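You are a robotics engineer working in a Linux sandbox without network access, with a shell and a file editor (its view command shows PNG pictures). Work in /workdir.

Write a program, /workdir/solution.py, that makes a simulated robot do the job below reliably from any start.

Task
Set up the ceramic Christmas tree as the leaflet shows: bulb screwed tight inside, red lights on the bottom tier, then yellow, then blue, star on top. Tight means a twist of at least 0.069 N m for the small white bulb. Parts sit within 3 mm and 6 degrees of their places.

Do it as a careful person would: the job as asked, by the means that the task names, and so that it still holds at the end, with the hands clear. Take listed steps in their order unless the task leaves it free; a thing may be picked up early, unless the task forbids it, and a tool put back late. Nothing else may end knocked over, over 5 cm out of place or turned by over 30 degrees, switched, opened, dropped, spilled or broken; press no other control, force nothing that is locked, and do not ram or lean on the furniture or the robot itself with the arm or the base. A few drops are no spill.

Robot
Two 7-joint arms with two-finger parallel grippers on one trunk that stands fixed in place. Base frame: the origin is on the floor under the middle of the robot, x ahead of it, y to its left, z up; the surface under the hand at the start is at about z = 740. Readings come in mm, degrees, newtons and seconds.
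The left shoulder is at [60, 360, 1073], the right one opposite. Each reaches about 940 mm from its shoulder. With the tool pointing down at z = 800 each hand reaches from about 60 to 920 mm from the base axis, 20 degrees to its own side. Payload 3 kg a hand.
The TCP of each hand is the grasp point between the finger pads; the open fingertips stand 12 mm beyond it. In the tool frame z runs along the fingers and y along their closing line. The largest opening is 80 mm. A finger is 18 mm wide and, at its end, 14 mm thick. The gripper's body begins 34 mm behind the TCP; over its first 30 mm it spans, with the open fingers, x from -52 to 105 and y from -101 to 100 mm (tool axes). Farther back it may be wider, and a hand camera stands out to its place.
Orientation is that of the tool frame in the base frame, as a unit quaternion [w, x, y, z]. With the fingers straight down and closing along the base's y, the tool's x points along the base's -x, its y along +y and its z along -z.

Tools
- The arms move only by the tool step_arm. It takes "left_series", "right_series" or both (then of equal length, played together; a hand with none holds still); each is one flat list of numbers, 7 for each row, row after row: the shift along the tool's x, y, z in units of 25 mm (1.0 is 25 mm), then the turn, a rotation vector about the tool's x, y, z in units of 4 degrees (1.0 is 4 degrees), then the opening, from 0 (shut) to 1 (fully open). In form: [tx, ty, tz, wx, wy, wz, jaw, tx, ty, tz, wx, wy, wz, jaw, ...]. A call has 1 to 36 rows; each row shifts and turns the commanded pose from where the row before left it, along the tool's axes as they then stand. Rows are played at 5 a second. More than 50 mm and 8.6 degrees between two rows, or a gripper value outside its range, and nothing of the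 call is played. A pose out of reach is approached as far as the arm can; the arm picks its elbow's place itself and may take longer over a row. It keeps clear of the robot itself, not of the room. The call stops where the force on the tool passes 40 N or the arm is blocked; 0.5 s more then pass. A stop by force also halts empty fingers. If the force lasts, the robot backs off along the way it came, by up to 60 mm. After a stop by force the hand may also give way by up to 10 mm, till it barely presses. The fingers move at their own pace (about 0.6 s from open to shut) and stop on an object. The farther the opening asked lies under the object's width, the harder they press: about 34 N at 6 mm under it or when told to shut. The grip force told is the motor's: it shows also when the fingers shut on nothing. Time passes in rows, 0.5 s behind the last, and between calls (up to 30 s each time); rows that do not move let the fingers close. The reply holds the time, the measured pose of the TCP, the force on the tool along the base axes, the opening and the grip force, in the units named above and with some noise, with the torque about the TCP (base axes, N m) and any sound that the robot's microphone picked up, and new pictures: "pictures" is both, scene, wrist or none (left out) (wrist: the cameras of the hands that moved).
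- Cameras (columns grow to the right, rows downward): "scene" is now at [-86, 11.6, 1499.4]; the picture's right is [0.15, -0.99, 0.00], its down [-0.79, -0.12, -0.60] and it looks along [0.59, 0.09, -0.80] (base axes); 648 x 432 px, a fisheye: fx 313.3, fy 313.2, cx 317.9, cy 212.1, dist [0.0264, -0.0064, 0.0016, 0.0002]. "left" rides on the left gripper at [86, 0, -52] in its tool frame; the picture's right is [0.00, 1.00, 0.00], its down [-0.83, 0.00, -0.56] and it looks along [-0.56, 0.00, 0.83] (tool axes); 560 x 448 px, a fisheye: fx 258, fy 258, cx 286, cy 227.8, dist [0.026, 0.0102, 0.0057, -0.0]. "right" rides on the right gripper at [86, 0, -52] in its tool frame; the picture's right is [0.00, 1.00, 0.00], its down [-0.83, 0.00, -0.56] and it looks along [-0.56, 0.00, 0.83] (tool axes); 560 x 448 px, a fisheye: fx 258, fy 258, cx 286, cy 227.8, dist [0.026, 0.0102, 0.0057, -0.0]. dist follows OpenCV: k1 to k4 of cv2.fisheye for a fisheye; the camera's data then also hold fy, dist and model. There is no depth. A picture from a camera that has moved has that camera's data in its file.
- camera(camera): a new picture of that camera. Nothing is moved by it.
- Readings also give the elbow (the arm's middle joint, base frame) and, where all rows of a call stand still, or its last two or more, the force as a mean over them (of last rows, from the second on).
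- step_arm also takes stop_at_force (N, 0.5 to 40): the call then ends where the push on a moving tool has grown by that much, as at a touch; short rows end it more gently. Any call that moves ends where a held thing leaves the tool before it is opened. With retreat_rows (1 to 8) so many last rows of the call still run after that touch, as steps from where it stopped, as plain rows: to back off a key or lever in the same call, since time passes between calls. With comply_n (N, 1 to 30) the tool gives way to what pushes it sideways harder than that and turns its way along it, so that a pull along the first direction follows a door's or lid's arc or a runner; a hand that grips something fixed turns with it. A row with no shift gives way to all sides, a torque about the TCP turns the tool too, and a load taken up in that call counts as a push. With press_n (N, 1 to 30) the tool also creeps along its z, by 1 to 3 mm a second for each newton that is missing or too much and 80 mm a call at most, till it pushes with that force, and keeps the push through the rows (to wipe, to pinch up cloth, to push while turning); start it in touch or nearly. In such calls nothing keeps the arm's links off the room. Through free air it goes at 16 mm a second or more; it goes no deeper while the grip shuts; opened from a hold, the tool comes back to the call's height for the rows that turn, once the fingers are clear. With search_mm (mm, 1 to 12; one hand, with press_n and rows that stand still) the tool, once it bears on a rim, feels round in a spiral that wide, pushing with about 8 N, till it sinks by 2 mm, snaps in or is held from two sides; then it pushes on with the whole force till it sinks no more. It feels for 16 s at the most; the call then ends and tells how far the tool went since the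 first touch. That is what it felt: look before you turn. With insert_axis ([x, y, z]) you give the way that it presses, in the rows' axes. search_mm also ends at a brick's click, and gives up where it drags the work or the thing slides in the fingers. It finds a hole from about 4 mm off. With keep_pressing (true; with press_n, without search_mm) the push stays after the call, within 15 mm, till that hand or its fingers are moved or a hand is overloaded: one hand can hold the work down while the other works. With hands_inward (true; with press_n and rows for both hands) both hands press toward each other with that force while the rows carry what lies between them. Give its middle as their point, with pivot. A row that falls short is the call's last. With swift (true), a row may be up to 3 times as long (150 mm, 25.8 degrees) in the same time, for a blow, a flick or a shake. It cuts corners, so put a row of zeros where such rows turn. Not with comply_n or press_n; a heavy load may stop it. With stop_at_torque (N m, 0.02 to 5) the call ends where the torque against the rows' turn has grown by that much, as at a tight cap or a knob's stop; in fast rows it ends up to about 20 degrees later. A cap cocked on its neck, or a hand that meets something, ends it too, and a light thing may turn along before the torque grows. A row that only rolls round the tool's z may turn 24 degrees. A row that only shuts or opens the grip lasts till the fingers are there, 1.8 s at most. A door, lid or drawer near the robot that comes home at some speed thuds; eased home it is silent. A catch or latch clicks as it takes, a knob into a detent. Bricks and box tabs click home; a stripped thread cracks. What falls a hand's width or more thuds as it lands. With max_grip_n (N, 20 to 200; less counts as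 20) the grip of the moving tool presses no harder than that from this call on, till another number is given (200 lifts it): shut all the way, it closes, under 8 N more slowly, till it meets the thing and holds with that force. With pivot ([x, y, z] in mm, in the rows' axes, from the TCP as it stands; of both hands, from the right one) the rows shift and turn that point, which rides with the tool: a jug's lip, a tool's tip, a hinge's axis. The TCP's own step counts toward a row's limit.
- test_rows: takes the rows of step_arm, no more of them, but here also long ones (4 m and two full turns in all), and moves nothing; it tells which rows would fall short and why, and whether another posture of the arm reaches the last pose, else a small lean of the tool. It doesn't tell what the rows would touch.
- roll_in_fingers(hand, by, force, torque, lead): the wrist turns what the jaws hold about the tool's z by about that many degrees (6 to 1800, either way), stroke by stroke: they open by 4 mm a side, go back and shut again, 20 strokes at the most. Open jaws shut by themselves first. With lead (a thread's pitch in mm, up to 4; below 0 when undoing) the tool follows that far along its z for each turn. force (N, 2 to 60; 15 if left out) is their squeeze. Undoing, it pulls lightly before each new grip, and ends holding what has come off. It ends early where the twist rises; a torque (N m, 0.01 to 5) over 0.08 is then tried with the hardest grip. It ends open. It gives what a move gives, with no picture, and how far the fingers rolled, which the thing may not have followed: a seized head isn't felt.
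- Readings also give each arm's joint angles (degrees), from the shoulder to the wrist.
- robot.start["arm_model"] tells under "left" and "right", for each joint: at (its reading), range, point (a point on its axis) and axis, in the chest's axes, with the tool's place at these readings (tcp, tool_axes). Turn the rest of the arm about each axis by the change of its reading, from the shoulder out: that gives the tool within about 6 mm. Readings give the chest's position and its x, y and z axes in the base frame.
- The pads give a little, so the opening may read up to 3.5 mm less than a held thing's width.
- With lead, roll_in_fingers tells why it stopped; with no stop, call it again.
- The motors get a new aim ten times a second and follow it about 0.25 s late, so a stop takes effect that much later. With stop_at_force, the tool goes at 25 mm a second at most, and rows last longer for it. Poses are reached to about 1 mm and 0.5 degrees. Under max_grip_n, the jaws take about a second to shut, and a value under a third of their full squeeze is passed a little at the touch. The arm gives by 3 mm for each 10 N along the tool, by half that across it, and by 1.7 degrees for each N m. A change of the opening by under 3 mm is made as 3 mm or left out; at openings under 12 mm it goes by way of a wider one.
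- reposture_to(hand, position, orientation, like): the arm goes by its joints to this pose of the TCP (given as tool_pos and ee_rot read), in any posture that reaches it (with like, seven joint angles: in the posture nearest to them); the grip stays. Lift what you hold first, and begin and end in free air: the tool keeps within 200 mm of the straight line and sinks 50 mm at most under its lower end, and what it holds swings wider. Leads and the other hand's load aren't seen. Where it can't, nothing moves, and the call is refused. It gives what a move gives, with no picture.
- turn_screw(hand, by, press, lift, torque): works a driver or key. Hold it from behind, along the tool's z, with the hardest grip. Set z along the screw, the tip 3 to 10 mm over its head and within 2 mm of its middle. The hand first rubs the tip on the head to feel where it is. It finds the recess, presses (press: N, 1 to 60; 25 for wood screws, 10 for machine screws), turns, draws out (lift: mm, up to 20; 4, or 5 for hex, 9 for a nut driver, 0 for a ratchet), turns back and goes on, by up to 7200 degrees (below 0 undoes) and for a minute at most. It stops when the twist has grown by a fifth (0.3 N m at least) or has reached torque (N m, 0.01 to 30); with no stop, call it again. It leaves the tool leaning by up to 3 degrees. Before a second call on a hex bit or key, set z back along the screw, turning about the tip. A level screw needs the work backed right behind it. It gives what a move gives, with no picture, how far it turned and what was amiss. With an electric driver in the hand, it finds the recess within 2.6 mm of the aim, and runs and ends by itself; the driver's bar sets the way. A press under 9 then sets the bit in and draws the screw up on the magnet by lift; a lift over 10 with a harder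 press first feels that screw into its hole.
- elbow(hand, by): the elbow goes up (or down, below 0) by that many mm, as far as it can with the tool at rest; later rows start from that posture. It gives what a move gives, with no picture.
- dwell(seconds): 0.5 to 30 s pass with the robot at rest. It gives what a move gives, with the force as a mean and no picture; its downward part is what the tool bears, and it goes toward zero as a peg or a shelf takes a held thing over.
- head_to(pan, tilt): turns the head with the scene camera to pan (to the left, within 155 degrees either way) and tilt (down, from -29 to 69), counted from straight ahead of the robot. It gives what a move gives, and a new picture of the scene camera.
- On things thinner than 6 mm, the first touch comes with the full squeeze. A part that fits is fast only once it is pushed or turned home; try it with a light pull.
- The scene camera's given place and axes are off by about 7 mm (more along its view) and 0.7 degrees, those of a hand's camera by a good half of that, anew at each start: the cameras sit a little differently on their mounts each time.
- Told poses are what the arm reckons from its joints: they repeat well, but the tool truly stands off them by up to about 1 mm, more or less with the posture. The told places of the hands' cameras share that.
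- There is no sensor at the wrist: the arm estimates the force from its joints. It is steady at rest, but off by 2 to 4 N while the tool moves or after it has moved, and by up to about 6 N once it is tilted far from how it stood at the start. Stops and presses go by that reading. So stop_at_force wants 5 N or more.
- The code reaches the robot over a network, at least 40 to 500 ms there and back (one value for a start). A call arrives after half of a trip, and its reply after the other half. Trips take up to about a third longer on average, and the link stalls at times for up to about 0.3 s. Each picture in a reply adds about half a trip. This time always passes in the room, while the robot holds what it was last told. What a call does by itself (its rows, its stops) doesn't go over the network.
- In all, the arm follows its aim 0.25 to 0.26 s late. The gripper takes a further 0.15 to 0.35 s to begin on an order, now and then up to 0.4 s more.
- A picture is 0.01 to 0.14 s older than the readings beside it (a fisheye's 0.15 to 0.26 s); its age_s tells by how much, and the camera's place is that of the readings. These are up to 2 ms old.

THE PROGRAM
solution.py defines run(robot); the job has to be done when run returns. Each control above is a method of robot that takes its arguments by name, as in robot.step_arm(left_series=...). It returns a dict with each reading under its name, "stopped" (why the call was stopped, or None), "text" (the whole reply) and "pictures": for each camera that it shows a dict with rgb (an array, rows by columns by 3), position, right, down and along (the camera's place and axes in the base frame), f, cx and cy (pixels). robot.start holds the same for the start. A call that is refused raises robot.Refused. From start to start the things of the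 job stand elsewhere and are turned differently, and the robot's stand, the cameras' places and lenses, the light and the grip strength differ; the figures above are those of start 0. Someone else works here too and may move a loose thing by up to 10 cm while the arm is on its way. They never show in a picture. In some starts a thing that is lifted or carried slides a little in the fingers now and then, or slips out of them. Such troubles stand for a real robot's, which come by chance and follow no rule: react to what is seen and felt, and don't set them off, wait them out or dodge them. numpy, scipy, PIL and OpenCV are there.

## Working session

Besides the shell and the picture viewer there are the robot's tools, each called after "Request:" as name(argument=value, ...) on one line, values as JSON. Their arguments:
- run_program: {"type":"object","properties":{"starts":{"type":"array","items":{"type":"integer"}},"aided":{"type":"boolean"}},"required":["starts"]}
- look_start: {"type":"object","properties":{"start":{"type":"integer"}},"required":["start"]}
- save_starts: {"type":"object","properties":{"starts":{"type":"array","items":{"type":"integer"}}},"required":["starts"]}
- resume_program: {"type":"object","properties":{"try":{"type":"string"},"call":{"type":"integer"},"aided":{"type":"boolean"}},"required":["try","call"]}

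Start 0 reads:
time: 0.0
left_tool_pos: [525.3, 168.0, 1046.1]
left_ee_rot: [0.0, 0.002, 1.0, 0.002]
left_contact_force: [0.0, 0.0, 0.0]
left_ft_torque: [0.0, 0.0, 0.0]
left_grip_width: 79.9
left_finger_force: 0.1
left_joint angles: [15.9, -6.0, 6.4, 129.4, 0.6, 56.6, 21.8]
left_elbow: [104.0, 338.0, 1395.9]
right_tool_pos: [493.2, -223.4, 1102.9]
right_ee_rot: [0.0, 0.0, 1.0, 0.0]
right_contact_force: [0.0, 0.0, 0.0]
right_ft_torque: [0.0, 0.0, 0.0]
right_grip_width: 79.9
right_finger_force: 0.1
right_joint angles: [8.6, -17.6, 8.3, 132.7, 2.7, 64.8, 15.3]
right_elbow: [39.8, -351.1, 1399.0]
chest position: [0.0, 0.1, 1073.0]
chest axes: [[1.0, -0.0004, 0.0], [0.0004, 1.0, 0.0], [0.0, 0.0, 1.0]]
head pan, tilt: [8.5, 53.2]
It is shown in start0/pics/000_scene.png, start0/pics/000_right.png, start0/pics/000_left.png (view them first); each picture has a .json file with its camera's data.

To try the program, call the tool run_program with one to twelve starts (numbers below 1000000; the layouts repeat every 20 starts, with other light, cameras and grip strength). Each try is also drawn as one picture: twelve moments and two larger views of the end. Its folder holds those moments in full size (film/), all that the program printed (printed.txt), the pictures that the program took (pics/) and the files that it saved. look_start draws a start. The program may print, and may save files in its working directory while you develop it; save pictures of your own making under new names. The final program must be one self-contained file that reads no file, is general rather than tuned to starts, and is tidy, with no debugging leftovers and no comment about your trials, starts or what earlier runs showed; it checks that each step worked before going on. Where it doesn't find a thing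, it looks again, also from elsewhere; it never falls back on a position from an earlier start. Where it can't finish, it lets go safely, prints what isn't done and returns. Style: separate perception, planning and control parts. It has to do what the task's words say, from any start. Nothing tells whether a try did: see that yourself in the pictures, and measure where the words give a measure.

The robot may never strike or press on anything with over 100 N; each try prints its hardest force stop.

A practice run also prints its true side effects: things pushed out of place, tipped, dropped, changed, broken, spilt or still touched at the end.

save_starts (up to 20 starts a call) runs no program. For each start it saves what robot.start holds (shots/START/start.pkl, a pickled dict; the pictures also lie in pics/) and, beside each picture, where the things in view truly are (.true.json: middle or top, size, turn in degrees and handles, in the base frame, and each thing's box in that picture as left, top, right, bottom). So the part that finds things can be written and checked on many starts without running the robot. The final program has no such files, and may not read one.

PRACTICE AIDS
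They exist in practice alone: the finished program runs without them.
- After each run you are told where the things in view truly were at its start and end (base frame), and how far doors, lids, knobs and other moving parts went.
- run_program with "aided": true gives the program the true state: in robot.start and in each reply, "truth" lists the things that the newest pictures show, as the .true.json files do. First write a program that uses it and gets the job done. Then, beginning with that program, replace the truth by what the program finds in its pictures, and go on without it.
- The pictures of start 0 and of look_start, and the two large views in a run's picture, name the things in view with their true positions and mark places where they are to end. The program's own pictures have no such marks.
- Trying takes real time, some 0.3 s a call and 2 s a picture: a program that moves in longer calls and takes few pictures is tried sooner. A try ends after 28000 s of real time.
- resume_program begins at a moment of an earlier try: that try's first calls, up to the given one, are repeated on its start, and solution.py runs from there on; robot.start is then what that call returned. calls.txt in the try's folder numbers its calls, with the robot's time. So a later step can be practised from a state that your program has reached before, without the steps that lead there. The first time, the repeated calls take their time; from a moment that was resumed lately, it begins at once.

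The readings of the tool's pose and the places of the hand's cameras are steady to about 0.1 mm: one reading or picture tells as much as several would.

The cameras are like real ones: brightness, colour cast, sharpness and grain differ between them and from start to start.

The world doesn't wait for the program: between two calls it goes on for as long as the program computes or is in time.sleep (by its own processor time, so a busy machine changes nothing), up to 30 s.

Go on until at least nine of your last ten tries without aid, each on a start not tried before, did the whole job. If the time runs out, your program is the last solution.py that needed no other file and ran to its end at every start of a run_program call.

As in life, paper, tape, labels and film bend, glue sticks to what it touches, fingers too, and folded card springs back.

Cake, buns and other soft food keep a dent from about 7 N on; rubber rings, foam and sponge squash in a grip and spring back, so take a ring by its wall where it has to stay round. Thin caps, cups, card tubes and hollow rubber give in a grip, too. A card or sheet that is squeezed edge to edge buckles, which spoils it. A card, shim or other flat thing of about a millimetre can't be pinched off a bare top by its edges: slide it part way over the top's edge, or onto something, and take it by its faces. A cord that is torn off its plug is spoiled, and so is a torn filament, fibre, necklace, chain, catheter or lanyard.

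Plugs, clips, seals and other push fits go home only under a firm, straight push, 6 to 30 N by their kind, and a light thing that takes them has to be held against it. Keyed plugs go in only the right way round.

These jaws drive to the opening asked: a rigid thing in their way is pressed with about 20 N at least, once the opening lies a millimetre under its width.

```bash
cd /workdir; ls -laR . | head -50; cat start0/pics/*.json; nproc; free -g; python3 -c "import cv2, numpy, scipy; print(cv2.__version__, numpy.__version__, scipy.__version__)"; python3 --version
```

```text
.:
total 16
drwxr-xr-x  4 agent agent 4096 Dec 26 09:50 .
drwxr-xr-x 22 root  root  4096 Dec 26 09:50 ..
drwxr-xr-x  2 agent agent 4096 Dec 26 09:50 pics
drwxr-xr-x  3 agent agent 4096 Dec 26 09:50 start0

./pics:
total 8
drwxr-xr-x 2 agent agent 4096 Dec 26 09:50 .
drwxr-xr-x 4 agent agent 4096 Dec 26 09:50 ..

./start0:
total 12
drwxr-xr-x 3 agent agent 4096 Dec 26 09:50 .
drwxr-xr-x 4 agent agent 4096 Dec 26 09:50 ..
drwxr-xr-x 2 agent agent 4096 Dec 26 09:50 pics

./start0/pics:
total 1148
drwxr-xr-x 2 agent agent   4096 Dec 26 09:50 .
drwxr-xr-x 3 agent agent   4096 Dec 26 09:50 ..
-rw-r--r-- 1 agent agent    263 Jan  1  1970 000_left.json
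-rw-r--r-- 1 agent agent 349587 Jan  1  1970 000_left.png
-rw-r--r-- 1 agent agent    267 Jan  1  1970 000_right.json
-rw-r--r-- 1 agent agent 350248 Jan  1  1970 000_right.png
-rw-r--r-- 1 agent agent    270 Jan  1  1970 000_scene.json
-rw-r--r-- 1 agent agent 448595 Jan  1  1970 000_scene.png
{"position": [439.8, 167.9, 1097.8], "right": [0.0028, 1.0, 0.0031], "down": [0.8256, -0.004, 0.5642], "along": [0.5642, 0.001, -0.8256], "f": 258.0, "cx": 286.0, "cy": 227.8, "fy": 258.0, "dist": [0.026, 0.0102, 0.0057, -0.0], "model": "fisheye", "age_s": 0.192}{"position": [407.0, -223.4, 1154.7], "right": [0.0001, 1.0, -0.0013], "down": [0.8261, 0.0006, 0.5636], "along": [0.5636, -0.0011, -0.8261], "f": 258.0, "cx": 286.0, "cy": 227.8, "fy": 258.0, "dist": [0.026, 0.0102, 0.0057, -0.0], "model": "fisheye", "age_s": 0.219}{"position": [-86.0, 11.6, 1499.4], "right": [0.1467, -0.9892, 0.0], "down": [-0.7917, -0.1174, -0.5995], "along": [0.5931, 0.088, -0.8003], "f": 313.3, "cx": 317.9, "cy": 212.1, "fy": 313.2, "dist": [0.0264, -0.0064, 0.0016, 0.0002], "model": "fisheye", "age_s": 0.207}2
               total        used        free      shared  buff/cache   available
Mem:               3           0           3           0           0           3
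Swap:              0           0           0
4.12.0 2.3.5 1.16.1
Python 3.13.15
```

View /workdir/start0/pics/000_scene.png

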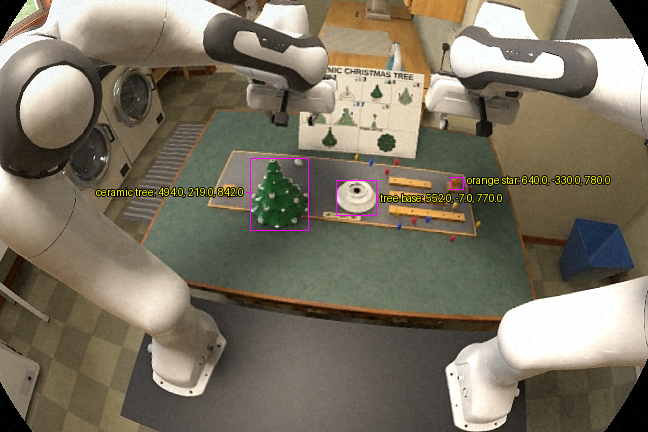

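View /workdir/start0/pics/000_right.png

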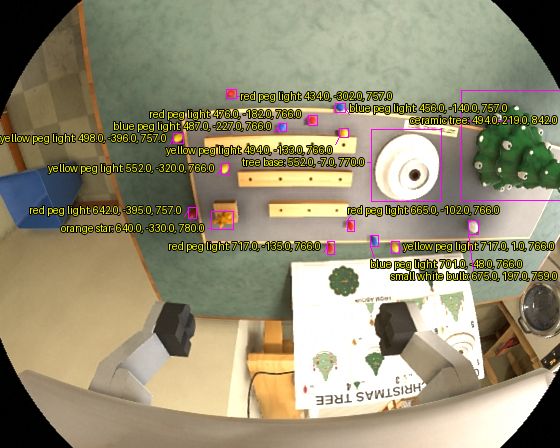

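View /workdir/start0/pics/000_left.png

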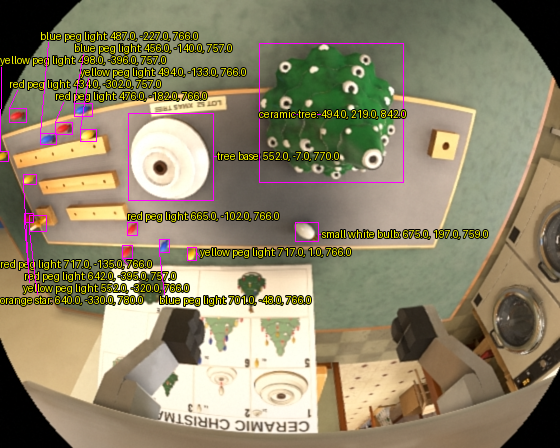

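Request:
save_starts(starts=[0,1,2,3,4,5,6,7,8,9,10,11,12,13,14,15,16,17,18,19])

```text
shots/0: start.pkl, pics/000_scene.true.json, pics/000_right.true.json, pics/000_left.true.json
shots/1: start.pkl, pics/000_scene.true.json, pics/000_right.true.json, pics/000_left.true.json
shots/2: start.pkl, pics/000_scene.true.json, pics/000_right.true.json, pics/000_left.true.json
shots/3: start.pkl, pics/000_scene.true.json, pics/000_right.true.json, pics/000_left.true.json
shots/4: start.pkl, pics/000_scene.true.json, pics/000_right.true.json, pics/000_left.true.json
shots/5: start.pkl, pics/000_scene.true.json, pics/000_right.true.json, pics/000_left.true.json
shots/6: start.pkl, pics/000_scene.true.json, pics/000_right.true.json, pics/000_left.true.json
shots/7: start.pkl, pics/000_scene.true.json, pics/000_right.true.json, pics/000_left.true.json
shots/8: start.pkl, pics/000_scene.true.json, pics/000_right.true.json, pics/000_left.true.json
shots/9: start.pkl, pics/000_scene.true.json, pics/000_right.true.json, pics/000_left.true.json
shots/10: start.pkl, pics/000_scene.true.json, pics/000_right.true.json, pics/000_left.true.json
shots/11: start.pkl, pics/000_scene.true.json, pics/000_right.true.json, pics/000_left.true.json
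shots/12: start.pkl, pics/000_scene.true.json, pics/000_right.true.json, pics/000_left.true.json
shots/13: start.pkl, pics/000_scene.true.json, pics/000_right.true.json, pics/000_left.true.json
shots/14: start.pkl, pics/000_scene.true.json, pics/000_right.true.json, pics/000_left.true.json
shots/15: start.pkl, pics/000_scene.true.json, pics/000_right.true.json, pics/000_left.true.json
shots/16: start.pkl, pics/000_scene.true.json, pics/000_right.true.json, pics/000_left.true.json
shots/17: start.pkl, pics/000_scene.true.json, pics/000_right.true.json, pics/000_left.true.json
shots/18: start.pkl, pics/000_scene.true.json, pics/000_right.true.json, pics/000_left.true.json
shots/19: start.pkl, pics/000_scene.true.json, pics/000_right.true.json, pics/000_left.true.json
```

Request:
look_start(start=1)

```text
time: 0.0
left_tool_pos: [569.6, 289.6, 1047.0]
left_ee_rot: [0.0, 0.001, 1.0, 0.0]
left_contact_force: [0.0, 0.0, 0.0]
left_ft_torque: [0.0, 0.0, 0.0]
left_grip_width: 80.0
left_finger_force: 0.1
left_joint angles: [5.1, -4.1, 2.7, 127.2, 0.2, 57.0, 7.6]
left_elbow: [118.9, 351.1, 1393.9]
right_tool_pos: [633.5, -190.5, 1000.6]
right_ee_rot: [0.0, -0.001, 1.0, -0.001]
right_contact_force: [0.0, 0.0, 0.0]
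right_ft_torque: [0.0, 0.0, 0.0]
right_grip_width: 80.0
right_finger_force: 0.1
right_joint angles: [12.0, 12.7, 4.8, 112.8, -1.4, 54.6, 17.4]
right_elbow: [205.0, -321.8, 1363.0]
chest position: [-0.1, 0.2, 1073.0]
chest axes: [[1.0, -0.0004, 0.0], [0.0004, 1.0, 0.0], [0.0, 0.0, 1.0]]
head pan, tilt: [17.6, 49.6]
pictures: runs/002_start1/pics/000_scene.png, runs/002_start1/pics/000_right.png, runs/002_start1/pics/000_left.png
```

```bash
cd /workdir; ls shots/0 shots/0/pics; cat shots/0/pics/000_right.true.json; echo; python3 -c "
import pickle
d=pickle.load(open('shots/0/start.pkl','rb'))
for k,v in d.items():
    if k=='pictures':
        for c,p in v.items(): print(c,{a:(b if a!='rgb' else b.shape) for a,b in p.items()})
    else: print(k,repr(v))
"
```

```text
shots/0:
pics
start.pkl

shots/0/pics:
000_left.json
000_left.png
000_left.true.json
000_right.json
000_right.png
000_right.true.json
000_scene.json
000_scene.png
000_scene.true.json
{"time_s": 0.0, "things": [{"name": "tree base", "centre": [552.0, -7.0, 770.0], "size": [124.0, 124.0, 42.0], "yaw": -117.0, "tilt": 0, "foot_top_z": [749.0, 791.0], "box": [371, 129, 441, 201]}, {"name": "ceramic tree", "centre": [494.0, 219.0, 842.0], "size": [173.0, 176.0, 187.0], "yaw": 27.0, "tilt": 0, "foot_top_z": [749.0, 936.0], "box": [461, 90, 583, 200]}, {"name": "red peg light", "centre": [476.0, -182.0, 766.0], "size": [12.0, 12.0, 34.0], "yaw": 146.0, "tilt": 0, "foot_top_z": [749.0, 782.0], "box": [308, 115, 317, 125]}, {"name": "red peg light", "centre": [717.0, -135.0, 766.0], "size": [12.0, 12.0, 34.0], "yaw": -9.0, "tilt": 0, "foot_top_z": [749.0, 782.0], "box": [327, 241, 334, 254]}, {"name": "red peg light", "centre": [642.0, -395.0, 757.0], "size": [12.0, 12.0, 34.0], "yaw": 80.0, "tilt": 0, "foot_top_z":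 [740.0, 774.0], "box": [188, 207, 196, 218]}, {"name": "red peg light", "centre": [665.0, -102.0, 766.0], "size": [12.0, 12.0, 34.0], "yaw": -177.0, "tilt": 0, "foot_top_z": [749.0, 782.0], "box": [347, 220, 354, 231]}, {"name": "red peg light", "centre": [434.0, -302.0, 757.0], "size": [12.0, 12.0, 34.0], "yaw": 46.0, "tilt": 0, "foot_top_z": [740.0, 774.0], "box": [226, 89, 236, 98]}, {"name": "yellow peg light", "centre": [494.0, -133.0, 766.0], "size": [12.0, 12.0, 34.0], "yaw": 51.0, "tilt": 0, "foot_top_z": [749.0, 782.0], "box": [339, 128, 348, 137]}, {"name": "yellow peg light", "centre": [498.0, -396.0, 757.0], "size": [12.0, 12.0, 34.0], "yaw": -76.0, "tilt": 0, "foot_top_z": [740.0, 774.0], "box": [173, 133, 183, 143]}, {"name": "yellow peg light", "centre": [717.0, 1.0, 766.0], "size": [12.0, 12.0, 34.0], "yaw": -162.0, "tilt": 0, "foot_top_z": [749.0, 782.0], "box": [391, 241, 399, 253]}, {"name": "yellow peg light", "centre": [552.0, -320.0, 766.0], "size": [12.0, 12.0, 34.0], "yaw": -100.0, "tilt": 0, "foot_top_z": [749.0, 782.0], "box": [221, 163, 229, 174]}, {"name": "blue peg light", "centre": [456.0, -140.0, 757.0], "size": [12.0, 12.0, 34.0], "yaw": 53.0, "tilt": 0, "foot_top_z": [740.0, 774.0], "box": [335, 103, 345, 112]}, {"name": "blue peg light", "centre": [701.0, -48.0, 766.0], "size": [12.0, 12.0, 34.0], "yaw": 36.0, "tilt": 0, "foot_top_z": [749.0, 782.0], "box": [370, 235, 378, 246]}, {"name": "blue peg light", "centre": [487.0, -227.0, 766.0], "size": [12.0, 12.0, 34.0], "yaw": -99.0, "tilt": 0, "foot_top_z": [749.0, 782.0], "box": [278, 123, 286, 131]}, {"name": "orange star", "centre": [640.0, -330.0, 780.0], "size": [40.0, 10.0, 56.0], "yaw": -90.0, "tilt": 0, "foot_top_z": [752.0, 808.0], "box": [211, 211, 233, 229]}, {"name": "small white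 bulb", "centre": [675.0, 197.0, 759.0], "size": [21.0, 21.0, 47.0], "yaw": 1.0, "tilt": 90, "foot_top_z": [749.0, 770.0], "box": [468, 220, 478, 234]}]}
stopped None
text 'time: 0.0\nleft_tool_pos: [525.3, 168.0, 1046.1]\nleft_ee_rot: [0.0, 0.002, 1.0, 0.002]\nleft_contact_force: [0.0, 0.0, 0.0]\nleft_ft_torque: [0.0, 0.0, 0.0]\nleft_grip_width: 79.9\nleft_finger_force: 0.1\nleft_joint angles: [15.9, -6.0, 6.4, 129.4, 0.6, 56.6, 21.8]\nleft_elbow: [104.0, 338.0, 1395.9]\nright_tool_pos: [493.2, -223.4, 1102.9]\nright_ee_rot: [0.0, 0.0, 1.0, 0.0]\nright_contact_force: [0.0, 0.0, 0.0]\nright_ft_torque: [0.0, 0.0, 0.0]\nright_grip_width: 79.9\nright_finger_force: 0.1\nright_joint angles: [8.6, -17.6, 8.3, 132.7, 2.7, 64.8, 15.3]\nright_elbow: [39.8, -351.1, 1399.0]\nchest position: [0.0, 0.1, 1073.0]\nchest axes: [[1.0, -0.0004, 0.0], [0.0004, 1.0, 0.0], [0.0, 0.0, 1.0]]\nhead pan, tilt: [8.5, 53.2]'
time 0.0
left_tool_pos [525.3, 168.0, 1046.1]
left_ee_rot [0.0, 0.002, 1.0, 0.002]
left_contact_force [0.0, 0.0, 0.0]
left_ft_torque [0.0, 0.0, 0.0]
left_grip_width 79.9
left_finger_force 0.1
left_joint angles [15.9, -6.0, 6.4, 129.4, 0.6, 56.6, 21.8]
left_elbow [104.0, 338.0, 1395.9]
right_tool_pos [493.2, -223.4, 1102.9]
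right_ee_rot [0.0, 0.0, 1.0, 0.0]
right_contact_force [0.0, 0.0, 0.0]
right_ft_torque [0.0, 0.0, 0.0]
right_grip_width 79.9
right_finger_force 0.1
right_joint angles [8.6, -17.6, 8.3, 132.7, 2.7, 64.8, 15.3]
right_elbow [39.8, -351.1, 1399.0]
chest position [0.0, 0.1, 1073.0]
chest axes [[1.0, -0.0004, 0.0], [0.0004, 1.0, 0.0], [0.0, 0.0, 1.0]]
head pan, tilt [8.5, 53.2]
scene {'position': array([ -86. ,   11.6, 1499.4]), 'right': array([ 0.1467, -0.9892,  0.    ]), 'down': array([-0.7917, -0.1174, -0.5995]), 'along': array([ 0.5931,  0.088 , -0.8003]), 'f': 313.3, 'cx': 317.9, 'cy': 212.1, 'fy': 313.2, 'dist': array([ 0.0264, -0.0064,  0.0016,  0.0002]), 'model': 'fisheye', 'age_s': 0.207, 'rgb': (432, 648, 3)}
right {'position': array([ 407. , -223.4, 1154.7]), 'right': array([ 1.0e-04,  1.0e+00, -1.3e-03]), 'down': array([8.261e-01, 6.000e-04, 5.636e-01]), 'along': array([ 0.5636, -0.0011, -0.8261]), 'f': 258.0, 'cx': 286.0, 'cy': 227.8, 'fy': 258.0, 'dist': array([ 0.026 ,  0.0102,  0.0057, -0.    ]), 'model': 'fisheye', 'age_s': 0.219, 'rgb': (448, 560, 3)}
left {'position': array([ 439.8,  167.9, 1097.8]), 'right': array([0.0028, 1.    , 0.0031]), 'down': array([ 0.8256, -0.004 ,  0.5642]), 'along': array([ 0.5642,  0.001 , -0.8256]), 'f': 258.0, 'cx': 286.0, 'cy': 227.8, 'fy': 258.0, 'dist': array([ 0.026 ,  0.0102,  0.0057, -0.    ]), 'model': 'fisheye', 'age_s': 0.192, 'rgb': (448, 560, 3)}
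arm_model {'left': {'at': [15.91, -5.97, 6.42, 129.37, 0.56, 56.6, 21.85], 'range': [[-164.0, 164.0], [-99.0, 99.0], [-164.0, 164.0], [6.0, 174.0], [-164.0, 164.0], [-33.0, 179.0], [-209.0, 119.0]], 'point': [[60.0, 360.0, 0.0], [60.0, 360.0, 0.0], [28.4, 369.0, 314.3], [104.3, 337.8, 322.8], [443.5, 200.5, 180.1], [443.5, 200.5, 180.1], [525.2, 167.9, 73.0]], 'axis': [[0.0, 0.0, -1.0], [0.2741, 0.9617, 0.0], [0.1, -0.0285, -0.9946], [0.3793, 0.9252, 0.0116], [-0.7745, 0.3106, 0.551], [0.3744, 0.9273, 0.0034], [-0.0007, -0.0034, 1.0]], 'slides': [False, False, False, False, False, False, False], 'tcp': [525.2, 168.3, -27.0], 'tool_axes': [[-1.0, 0.0024, -0.0007], [0.0024, 1.0, 0.0034], [0.0007, 0.0034, -1.0]]}, 'right': {'at': [8.57, -17.65, 8.28, 132.72, 2.72, 64.78, 15.29], 'range': [[-164.0, 164.0], [-99.0, 99.0], [-164.0, 164.0], [6.0, 174.0], [-164.0, 164.0], [-33.0, 179.0], [-209.0, 119.0]], 'point': [[60.0, -360.0, 0.0], [60.0, -360.0, 0.0], [-34.7, -374.3, 301.1], [40.4, -350.9, 325.9], [408.4, -246.3, 236.8], [408.4, -246.3, 236.8], [493.3, -223.1, 129.8]], 'axis': [[0.0, 0.0, 1.0], [-0.1491, 0.9888, 0.0], [-0.2998, -0.0452, 0.9529], [-0.2832, 0.9581, -0.0436], [0.8727, 0.2385, -0.4261], [-0.264, 0.9645, -0.0007], [0.0001, -0.0007, -1.0]], 'slides': [False, False, False, False, False, False, False], 'tcp': [493.3, -223.2, 29.8], 'tool_axes': [[-1.0, -0.0003, -0.0001], [-0.0003, 1.0, -0.0007], [0.0001, -0.0007, -1.0]]}}
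```

View /workdir/runs/002_start1/pics/000_scene.png

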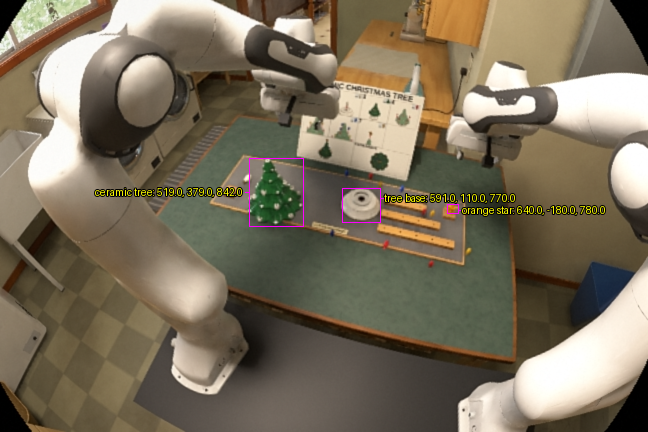

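```bash
cd /workdir; mkdir -p dev; cat > dev/summ.py <<'E'
import json,pickle,glob
for s in range(20):
    th={}
    for c in ['scene','left','right']:
        for t in json.load(open(f'shots/{s}/pics/000_{c}.true.json'))['things']:
            th[(t['name'],tuple(t['centre']))]=t
    d=pickle.load(open(f'shots/{s}/start.pkl','rb'))
    print('== start',s,'L',d['left_tool_pos'],'R',d['right_tool_pos'],'chest',d['chest position'],d['chest axes'][0],'head',d['head pan, tilt'])
    for k in sorted(th):
        t=th[k]
        print('   ',t['name'],t['centre'],t['size'],'yaw',t['yaw'],'tilt',t['tilt'],t['foot_top_z'], {a:b for a,b in t.items() if a not in('name','centre','size','yaw','tilt','foot_top_z','box')} or '')
E
python3 dev/summ.py | grep -v "peg light.*tilt 0 " | head -150
python3 - <<'E'
import cv2,numpy as np
for c,n in [('scene',3),('right',3),('left',3)]:
  for k in range(0,20,9):
    ims=[cv2.imread(f'/workdir/shots/{s}/pics/000_{c}.png') for s in range(k,min(k+9,20))]
    while len(ims)<9: ims.append(ims[0]*0)
    cv2.imwrite(f'/workdir/dev/sheet_{c}_{k}.jpg',np.vstack([np.hstack(ims[i:i+3]) for i in (0,3,6)]))
E
```

```text
== start 0 L [525.3, 168.0, 1046.1] R [493.2, -223.4, 1102.9] chest [0.0, 0.1, 1073.0] [1.0, -0.0004, 0.0] head [8.5, 53.2]
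    ceramic tree [494.0, 219.0, 842.0] [173.0, 176.0, 187.0] yaw 27.0 tilt 0 [749.0, 936.0] 
    orange star [640.0, -330.0, 780.0] [40.0, 10.0, 56.0] yaw -90.0 tilt 0 [752.0, 808.0] 
    small white bulb [675.0, 197.0, 759.0] [21.0, 21.0, 47.0] yaw 1.0 tilt 90 [749.0, 770.0] 
    tree base [552.0, -7.0, 770.0] [124.0, 124.0, 42.0] yaw -117.0 tilt 0 [749.0, 791.0] 
== start 1 L [569.6, 289.6, 1047.0] R [633.5, -190.5, 1000.6] chest [-0.1, 0.2, 1073.0] [1.0, -0.0004, 0.0] head [17.6, 49.6]
    ceramic tree [519.0, 379.0, 842.0] [173.0, 176.0, 187.0] yaw -101.0 tilt 0 [749.0, 936.0] 
    orange star [640.0, -180.0, 780.0] [40.0, 10.0, 56.0] yaw -90.0 tilt 0 [752.0, 808.0] 
    red peg light [462.0, 4.0, 755.0] [12.0, 12.0, 34.0] yaw -100.0 tilt 90 [747.0, 762.0] 
    small white bulb [591.0, 516.0, 759.0] [21.0, 21.0, 47.0] yaw 87.0 tilt 90 [746.0, 772.0] 
    tree base [591.0, 110.0, 770.0] [124.0, 124.0, 42.0] yaw 79.0 tilt 0 [749.0, 791.0] 
== start 2 L [506.7, 372.1, 1011.3] R [552.0, -37.7, 1043.4] chest [-0.0, -0.1, 1073.1] [1.0, -0.0004, 0.0] head [25.0, 49.4]
    ceramic tree [596.0, 429.0, 842.0] [173.0, 176.0, 187.0] yaw 71.0 tilt 0 [749.0, 936.0] 
    orange star [723.0, -150.0, 780.0] [40.0, 10.0, 56.0] yaw -91.0 tilt 0 [752.0, 808.0] 
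    red peg light [796.0, -181.0, 755.0] [12.0, 12.0, 34.0] yaw -90.0 tilt 90 [747.0, 762.0] 
    small white bulb [742.0, 558.0, 759.0] [21.0, 21.0, 47.0] yaw 45.0 tilt 90 [746.0, 772.0] 
    tree base [659.0, 211.0, 770.0] [124.0, 124.0, 42.0] yaw -91.0 tilt 0 [749.0, 791.0] 
== start 3 L [504.5, 261.6, 1059.1] R [629.1, -244.1, 1001.8] chest [0.1, 0.1, 1073.1] [1.0, -0.0004, 0.0] head [14.5, 54.7]
    ceramic tree [501.0, 330.0, 842.0] [173.0, 176.0, 187.0] yaw 97.0 tilt 0 [749.0, 936.0] 
    orange star [625.0, -272.0, 780.0] [40.0, 10.0, 56.0] yaw -91.0 tilt 0 [752.0, 808.0] 
    red peg light [725.0, -184.0, 746.0] [12.0, 12.0, 34.0] yaw -104.0 tilt 90 [738.0, 753.0] 
    small white bulb [648.0, 273.0, 759.0] [21.0, 21.0, 47.0] yaw -33.0 tilt 90 [749.0, 770.0] 
    tree base [641.0, 107.0, 770.0] [124.0, 124.0, 42.0] yaw -114.0 tilt 0 [749.0, 791.0] 
== start 4 L [482.0, 56.0, 1029.0] R [534.1, -333.8, 1065.6] chest [-0.2, 0.1, 1073.1] [1.0, -0.0004, 0.0] head [10.6, 49.1]
    ceramic tree [666.0, 292.0, 842.0] [173.0, 176.0, 187.0] yaw -45.0 tilt 0 [749.0, 936.0] 
    orange star [698.0, -353.0, 780.0] [40.0, 10.0, 56.0] yaw -88.0 tilt 0 [752.0, 808.0] 
    small white bulb [628.0, 97.0, 759.0] [21.0, 21.0, 47.0] yaw 163.0 tilt 90 [749.0, 770.0] 
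    tree base [618.0, 5.0, 770.0] [124.0, 124.0, 42.0] yaw -88.0 tilt 0 [749.0, 791.0] 
== start 5 L [554.1, 271.8, 1007.0] R [655.0, -209.2, 1081.0] chest [-0.0, -0.1, 1073.0] [1.0, -0.0004, 0.0] head [4.1, 54.0]
    ceramic tree [693.0, 351.0, 842.0] [173.0, 176.0, 187.0] yaw -169.0 tilt 0 [749.0, 936.0] 
    orange star [690.0, -230.0, 780.0] [40.0, 10.0, 56.0] yaw -90.0 tilt 0 [752.0, 808.0] 
    small white bulb [634.0, 491.0, 759.0] [21.0, 21.0, 47.0] yaw 8.0 tilt 90 [746.0, 772.0] 
    tree base [546.0, 119.0, 770.0] [124.0, 124.0, 42.0] yaw -131.0 tilt 0 [749.0, 791.0] 
    yellow peg light [710.0, -373.0, 746.0] [12.0, 12.0, 34.0] yaw -55.0 tilt 90 [738.0, 753.0] 
== start 6 L [660.0, 184.8, 997.6] R [590.9, -256.5, 1091.1] chest [0.1, 0.1, 1073.1] [1.0, -0.0004, 0.0] head [0.8, 58.1]
    ceramic tree [645.0, 201.0, 842.0] [173.0, 176.0, 187.0] yaw 1.0 tilt 0 [749.0, 936.0] 
    orange star [656.0, -282.0, 780.0] [40.0, 10.0, 56.0] yaw -88.0 tilt 0 [752.0, 808.0] 
    small white bulb [560.0, 488.0, 759.0] [21.0, 21.0, 47.0] yaw 56.0 tilt 90 [746.0, 772.0] 
    tree base [458.0, 112.0, 770.0] [124.0, 124.0, 42.0] yaw -79.0 tilt 8 [739.0, 801.0] 
== start 7 L [687.3, 124.7, 1025.8] R [518.7, -292.0, 999.5] chest [-0.1, -0.1, 1073.0] [1.0, -0.0004, 0.0] head [-0.6, 50.9]
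    ceramic tree [567.0, 358.0, 842.0] [173.0, 176.0, 187.0] yaw 12.0 tilt 0 [749.0, 936.0] 
    orange star [650.0, -256.0, 780.0] [40.0, 10.0, 56.0] yaw -85.0 tilt 0 [752.0, 808.0] 
    small white bulb [452.0, 241.0, 759.0] [21.0, 21.0, 47.0] yaw -132.0 tilt 90 [749.0, 770.0] 
    tree base [517.0, 122.0, 770.0] [124.0, 124.0, 42.0] yaw -134.0 tilt 0 [749.0, 791.0] 
== start 8 L [562.1, 217.1, 1069.1] R [549.0, -265.0, 1102.7] chest [0.1, 0.1, 1073.1] [1.0, -0.0004, 0.0] head [2.5, 43.5]
    ceramic tree [587.0, 239.0, 842.0] [173.0, 176.0, 187.0] yaw 89.0 tilt 0 [749.0, 936.0] 
    orange star [637.0, -320.0, 780.0] [40.0, 10.0, 56.0] yaw -90.0 tilt 0 [752.0, 808.0] 
    small white bulb [601.0, 397.0, 759.0] [21.0, 21.0, 47.0] yaw -162.0 tilt 90 [746.0, 772.0] 
    tree base [627.0, 66.0, 770.0] [124.0, 124.0, 42.0] yaw -97.0 tilt 0 [749.0, 791.0] 
    yellow peg light [432.0, 92.0, 746.0] [12.0, 12.0, 34.0] yaw 89.0 tilt 90 [738.0, 753.0] 
== start 9 L [448.1, 317.6, 1064.6] R [634.8, -187.9, 1060.8] chest [-0.1, -0.0, 1073.0] [1.0, -0.0004, 0.0] head [6.4, 40.0]
    ceramic tree [666.0, 365.0, 842.0] [173.0, 176.0, 187.0] yaw -22.0 tilt 0 [749.0, 936.0] 
    orange star [683.0, -194.0, 780.0] [40.0, 10.0, 56.0] yaw -91.0 tilt 0 [752.0, 808.0] 
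    red peg light [454.0, 199.0, 746.0] [12.0, 12.0, 34.0] yaw 92.0 tilt 90 [738.0, 754.0] 
    small white bulb [474.0, 391.0, 750.0] [21.0, 21.0, 47.0] yaw -63.0 tilt 88 [737.0, 764.0] 
    tree base [724.0, 129.0, 770.0] [124.0, 124.0, 42.0] yaw 0.0 tilt 0 [749.0, 791.0] 
== start 10 L [486.7, 208.1, 1078.7] R [468.7, -277.0, 1044.8] chest [0.1, 0.1, 1072.8] [1.0, -0.0004, 0.0] head [22.6, 32.4]
    ceramic tree [679.0, 266.0, 842.0] [173.0, 176.0, 187.0] yaw 66.0 tilt 0 [749.0, 936.0] 
    orange star [690.0, -280.0, 780.0] [40.0, 10.0, 56.0] yaw -90.0 tilt 0 [752.0, 808.0] 
    small white bulb [463.0, 299.0, 750.0] [21.0, 21.0, 47.0] yaw -28.0 tilt 88 [736.0, 764.0] 
    tree base [692.0, 49.0, 770.0] [124.0, 124.0, 42.0] yaw 32.0 tilt 0 [749.0, 791.0] 
    yellow peg light [595.0, -117.0, 755.0] [12.0, 12.0, 34.0] yaw 79.0 tilt 90 [746.0, 763.0] 
== start 11 L [528.2, 127.5, 1017.6] R [507.4, -349.0, 1014.0] chest [-0.1, -0.2, 1072.9] [1.0, 0.0, 0.0] head [-2.9, 52.7]
    blue peg light [744.0, -124.0, 746.0] [12.0, 12.0, 34.0] yaw -102.0 tilt 90 [737.0, 754.0] 
    ceramic tree [480.0, 181.0, 842.0] [173.0, 176.0, 187.0] yaw 77.0 tilt 0 [749.0, 936.0] 
    orange star [640.0, -380.0, 780.0] [40.0, 10.0, 56.0] yaw -90.0 tilt 0 [752.0, 808.0] 
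    small white bulb [563.0, 385.0, 759.0] [21.0, 21.0, 47.0] yaw -52.0 tilt 90 [746.0, 772.0] 
    tree base [494.0, -32.0, 770.0] [124.0, 124.0, 42.0] yaw -47.0 tilt 0 [749.0, 791.0] 
== start 12 L [554.7, 382.4, 1058.5] R [550.7, -122.8, 1081.8] chest [0.1, 0.1, 1073.0] [1.0, 0.0, 0.0] head [32.4, 64.7]
    ceramic tree [698.0, 480.0, 842.0] [173.0, 176.0, 187.0] yaw 102.0 tilt 0 [749.0, 936.0] 
    orange star [690.0, -230.0, 780.0] [40.0, 10.0, 56.0] yaw -90.0 tilt 0 [752.0, 808.0] 
    small white bulb [546.0, 385.0, 759.0] [21.0, 21.0, 47.0] yaw -170.0 tilt 90 [746.0, 772.0] 
    tree base [707.0, 257.0, 770.0] [124.0, 124.0, 42.0] yaw 26.0 tilt 0 [749.0, 791.0] 
    yellow peg light [756.0, 43.0, 755.0] [12.0, 12.0, 34.0] yaw 124.0 tilt 90 [747.0, 762.0] 
== start 13 L [613.5, 103.8, 1046.2] R [547.5, -361.3, 1054.6] chest [-0.0, 0.2, 1072.9] [1.0, 0.0, 0.0] head [5.2, 46.6]
    ceramic tree [587.0, 282.0, 842.0] [173.0, 176.0, 187.0] yaw -101.0 tilt 0 [749.0, 936.0] 
    orange star [640.0, -330.0, 780.0] [40.0, 10.0, 56.0] yaw -90.0 tilt 0 [752.0, 808.0] 
    red peg light [545.0, -238.0, 755.0] [12.0, 12.0, 34.0] yaw -89.0 tilt 90 [746.0, 763.0] 
    small white bulb [593.0, 484.0, 750.0] [21.0, 21.0, 47.0] yaw -134.0 tilt 90 [735.0, 765.0] 
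    tree base [629.0, -27.0, 770.0] [124.0, 124.0, 42.0] yaw -152.0 tilt 0 [749.0, 791.0] 
== start 14 L [682.5, 131.1, 1065.2] R [579.0, -309.7, 1015.4] chest [0.1, 0.1, 1072.9] [1.0, -0.0004, 0.0] head [-11.4, 53.9]
    blue peg light [550.0, -220.0, 755.0] [12.0, 12.0, 34.0] yaw -90.0 tilt 90 [746.0, 763.0] 
    ceramic tree [597.0, 178.0, 842.0] [173.0, 176.0, 187.0] yaw 59.0 tilt 0 [749.0, 936.0] 
    orange star [641.0, -376.0, 780.0] [40.0, 10.0, 56.0] yaw -91.0 tilt 0 [752.0, 808.0] 
    small white bulb [528.0, 396.0, 759.0] [21.0, 21.0, 47.0] yaw 132.0 tilt 90 [746.0, 772.0] 
    tree base [581.0, -15.0, 770.0] [124.0, 124.0, 42.0] yaw -91.0 tilt 0 [749.0, 791.0] 
== start 15 L [484.8, 183.8, 1002.9] R [604.1, -297.5, 1028.5] chest [-0.0, 0.0, 1073.1] [1.0, -0.0004, 0.0] head [16.8, 57.6]
    ceramic tree [632.0, 301.0, 842.0] [173.0, 176.0, 187.0] yaw 25.0 tilt 0 [749.0, 936.0] 
    orange star [640.0, -265.0, 780.0] [40.0, 10.0, 56.0] yaw -90.0 tilt 0 [752.0, 808.0] 
    small white bulb [403.0, 259.0, 750.0] [21.0, 21.0, 47.0] yaw 17.0 tilt 88 [737.0, 764.0] 
    tree base [625.0, 86.0, 770.0] [124.0, 124.0, 42.0] yaw 7.0 tilt 0 [749.0, 791.0] 
    yellow peg light [756.0, -244.0, 746.0] [12.0, 12.0, 34.0] yaw -90.0 tilt 90 [738.0, 754.0] 
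== start 16 L [486.8, 275.1, 1055.8] R [625.3, -201.5, 1062.3] chest [-0.1, 0.1, 1073.0] [1.0, 0.0, 0.0] head [17.4, 51.1]
    ceramic tree [600.0, 390.0, 842.0] [173.0, 176.0, 187.0] yaw -110.0 tilt 0 [749.0, 936.0] 
    orange star [701.0, -178.0, 780.0] [40.0, 10.0, 56.0] yaw -89.0 tilt 0 [752.0, 808.0] 
    red peg light [652.0, -136.0, 768.0] [12.0, 12.0, 34.0] yaw 53.0 tilt 7 [751.0, 786.0] 
    small white bulb [676.0, 556.0, 759.0] [21.0, 21.0, 47.0] yaw 175.0 tilt 90 [746.0, 772.0] 
    tree base [717.0, 180.0, 770.0] [124.0, 124.0, 42.0] yaw -69.0 tilt 0 [749.0, 791.0] 
== start 17 L [562.1, 184.5, 1000.2] R [521.5, -230.8, 996.7] chest [0.1, -0.1, 1073.1] [1.0, -0.0004, 0.0] head [2.8, 42.3]
    blue peg light [741.0, -80.0, 747.0] [12.0, 12.0, 34.0] yaw 105.0 tilt 102 [736.0, 758.0] 
    ceramic tree [598.0, 202.0, 842.0] [173.0, 176.0, 187.0] yaw -89.0 tilt 0 [749.0, 936.0] 
    orange star [652.0, -372.0, 780.0] [40.0, 10.0, 56.0] yaw -89.0 tilt 0 [752.0, 808.0] 
    red peg light [427.0, -302.0, 746.0] [12.0, 12.0, 34.0] yaw -64.0 tilt 90 [740.0, 753.0] 
    small white bulb [561.0, 362.0, 759.0] [21.0, 21.0, 47.0] yaw -8.0 tilt 90 [746.0, 772.0] 
    tree base [506.0, -14.0, 770.0] [124.0, 124.0, 42.0] yaw 171.0 tilt 0 [749.0, 791.0] 
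== start 18 L [593.2, 243.9, 1094.1] R [617.8, -268.2, 1016.5] chest [0.2, -0.0, 1073.1] [1.0, 0.0, 0.0] head [8.8, 53.9]
    ceramic tree [565.0, 290.0, 842.0] [173.0, 176.0, 187.0] yaw -104.0 tilt 0 [749.0, 936.0] 
    orange star [640.0, -300.0, 780.0] [40.0, 10.0, 56.0] yaw -90.0 tilt 0 [752.0, 808.0] 
    red peg light [791.0, -207.0, 746.0] [12.0, 12.0, 34.0] yaw -106.0 tilt 90 [738.0, 754.0] 
    small white bulb [561.0, 448.0, 759.0] [21.0, 21.0, 47.0] yaw -98.0 tilt 90 [746.0, 772.0] 
    tree base [578.0, 52.0, 770.0] [124.0, 124.0, 42.0] yaw 170.0 tilt 0 [749.0, 791.0] 
== start 19 L [537.4, 241.8, 1082.1] R [588.4, -229.2, 1068.9] chest [-0.0, -0.1, 1072.9] [1.0, -0.0004, 0.0] head [7.3, 51.2]
    ceramic tree [641.0, 302.0, 842.0] [173.0, 176.0, 187.0] yaw -179.0 tilt 0 [749.0, 936.0] 
    orange star [645.0, -279.0, 780.0] [40.0, 10.0, 56.0] yaw -91.0 tilt 0 [752.0, 808.0] 
    small white bulb [487.0, 217.0, 759.0] [21.0, 21.0, 47.0] yaw -163.0 tilt 90 [749.0, 770.0] 
    tree base [509.0, 28.0, 770.0] [124.0, 124.0, 42.0] yaw 69.0 tilt 0 [749.0, 791.0] 
```

View /workdir/dev/sheet_scene_0.jpg

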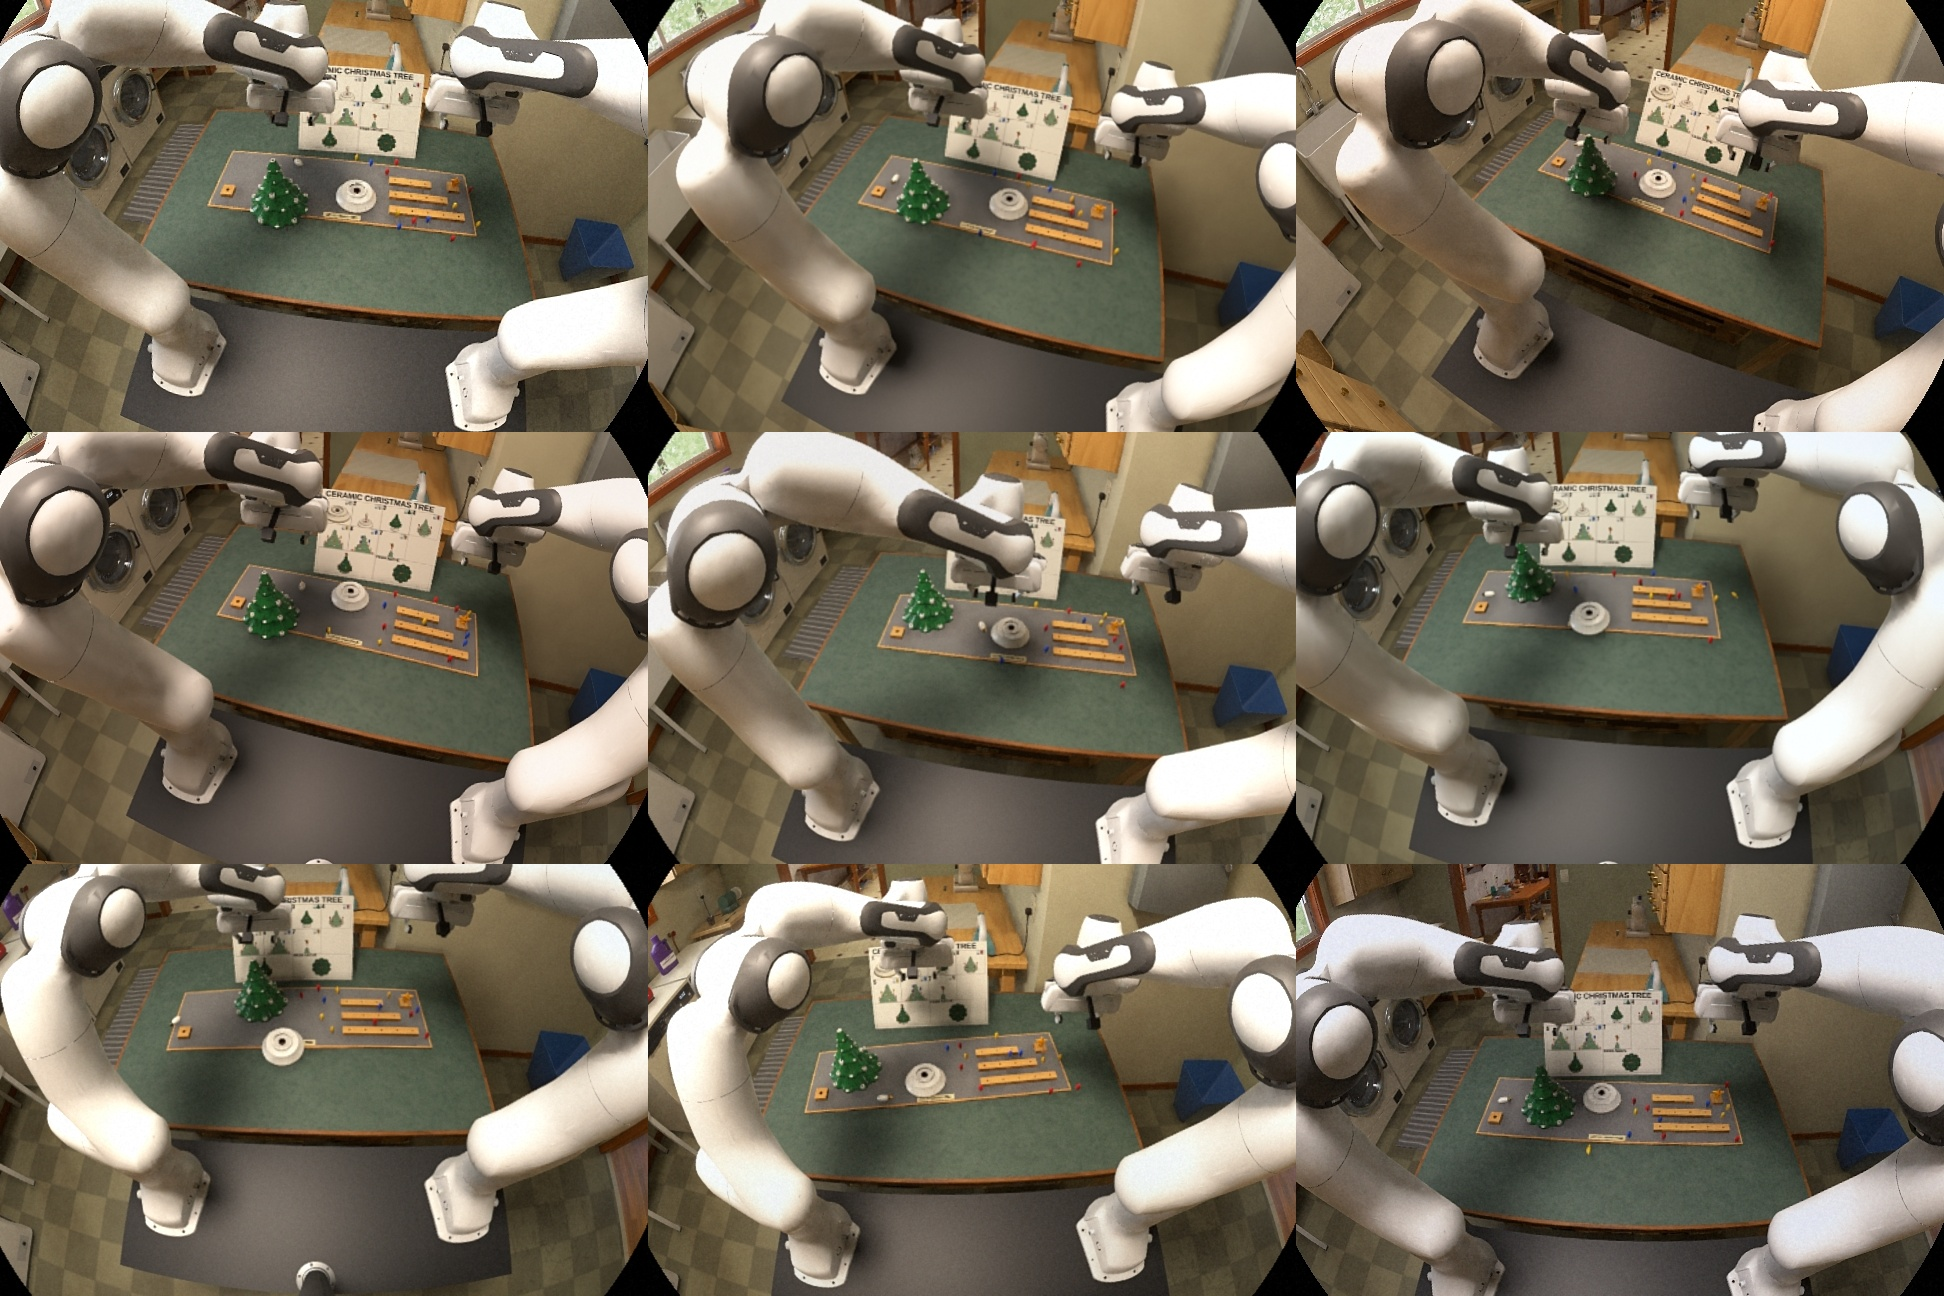

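```bash
cd /workdir; cat > dev/lib0.py <<'E'
import numpy as np, cv2, pickle, math
from scipy.spatial.transform import Rotation as Rot
def qR(q): return Rot.from_quat([q[1],q[2],q[3],q[0]]).as_matrix()
def Rq(R):
    q=Rot.from_matrix(R).as_quat(); return [q[3],q[0],q[1],q[2]]
def Rz(a): return Rot.from_euler('z',a,degrees=True).as_matrix()
def Ry(a): return Rot.from_euler('y',a,degrees=True).as_matrix()
def Rx(a): return Rot.from_euler('x',a,degrees=True).as_matrix()
DOWN=np.diag([-1.,1,-1])
CAMP=np.array([86.,0,-52])
class B:
    def __init__(s,robot):
        s.r=robot; s.st=dict(robot.start); s.jaw={h:robot.start[h+'_grip_width']/80 for h in('left','right')}; s.shots=[]
    def up(s,rep):
        s.st.update(rep); return rep
    def pose(s,h): return np.array(s.st[h+'_tool_pos'],float),qR(s.st[h+'_ee_rot'])
    def rows(s,h,p,R,jaw=None,step=40,ang=8,p0=None,R0=None):
        if p0 is None: p0,R0=s.pose(h)
        if jaw is not None: s.jaw[h]=jaw
        rv=Rot.from_matrix(R0.T@R).as_rotvec()
        n=max(1,int(np.ceil(max(np.linalg.norm(p-p0)/step,np.degrees(np.linalg.norm(rv))/ang))))
        out=[];Rc=R0
        for i in range(n):
            out.append(list(Rc.T@(p-p0)/n/25)+list(np.degrees(rv)/n/4)+[min(1,max(0,s.jaw[h]))])
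            Rc=Rc@Rot.from_rotvec(rv/n).as_matrix()
        return out
    def play(s,h,rows,**k):
        for i in range(0,len(rows),36):
            rep=s.up(s.r.step_arm(**{h+'_series':[float(x) for r in rows[i:i+36] for x in r]},**k))
            if rep['stopped']: print('STOP',rep['stopped']); break
        return rep
    def move(s,h,p,R=None,jaw=None,step=40,ang=8,**k):
        if R is None: R=s.pose(h)[1]
        p=np.array(p,float)
        rep=s.play(h,s.rows(h,p,R,jaw,step,ang),**k)
        p1,R1=s.pose(h)
        print('move',h,np.round(p,1),'err',np.round(p1-p,1),round(np.degrees(Rot.from_matrix(R.T@R1).magnitude()),2),'F',rep[h+'_contact_force'],'w',rep[h+'_grip_width'],'t',rep['time'],'j',rep[h+'_joint angles'])
        return rep
    def grip(s,h,jaw,**k):
        s.jaw[h]=jaw
        return s.play(h,[[0]*6+[jaw]],**k)
    def shot(s,c,tag=''):
        rep=s.up(s.r.camera(camera=c)); p=dict(rep['pictures'][c]); p['tag']=tag; p['cam']=c
        p['state']={k:v for k,v in s.st.items() if k not in('pictures','text','arm_model')}
        s.shots.append(p); pickle.dump(s.shots,open('shots.pkl','wb')); return p
    def truth(s,name,src=None):
        return [t for t in (src or s.st)['truth'] if name in t['name']]
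    def view(s,h,target,dist,az,el,**k):
        """camera looks at target, heading az, depression el"""
        R=Rz(az)@Ry(el-56)@DOWN
        al=R@np.array([-0.56,0,0.83]); al/=np.linalg.norm(al)
        p=np.array(target)-al*dist-R@CAMP
        s.move(h,p,R,**k)
        return s.shot(h)
E
cat dev/lib0.py > solution.py; cat >> solution.py <<'E'
def run(robot):
    b=B(robot)
    print(robot.start.keys()); print(str(robot.start['truth'])[:600])
    b.move('left',[450,350,1100],DOWN)
    b.view('right',[900,-60,900],260,0,25)
    print(b.st['text'])
    b.view('right',[900,0,950],200,0,25)
    b.view('right',[900,-120,950],200,0,25)
    b.view('right',[900,-120,830],220,0,30)
    b.view('right',[900,0,830],220,0,30)
    b.move('right',[520,-50,950],DOWN)
    b.view('right',[552,-7,780],180,0,56)
    b.view('right',[552,-7,780],160,0,80)
    b.move('right',[520,-200,950],DOWN)
    b.view('right',[640,-330,780],160,0,56)
    b.view('right',[487,-200,760],160,0,56)
    b.move('right',[500,-300,1050],DOWN)
    b.view('left',[494,219,860],250,0,85)
    b.view('left',[494,219,860],240,0,56)
    b.move('left',[600,250,1050],DOWN)
    b.move('left',[700,200,1050],Rz(-90)@DOWN)
    b.view('left',[675,197,760],170,-90,56)
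    b.move('left',[700,200,1050])
E
```

```text
(no output)
```

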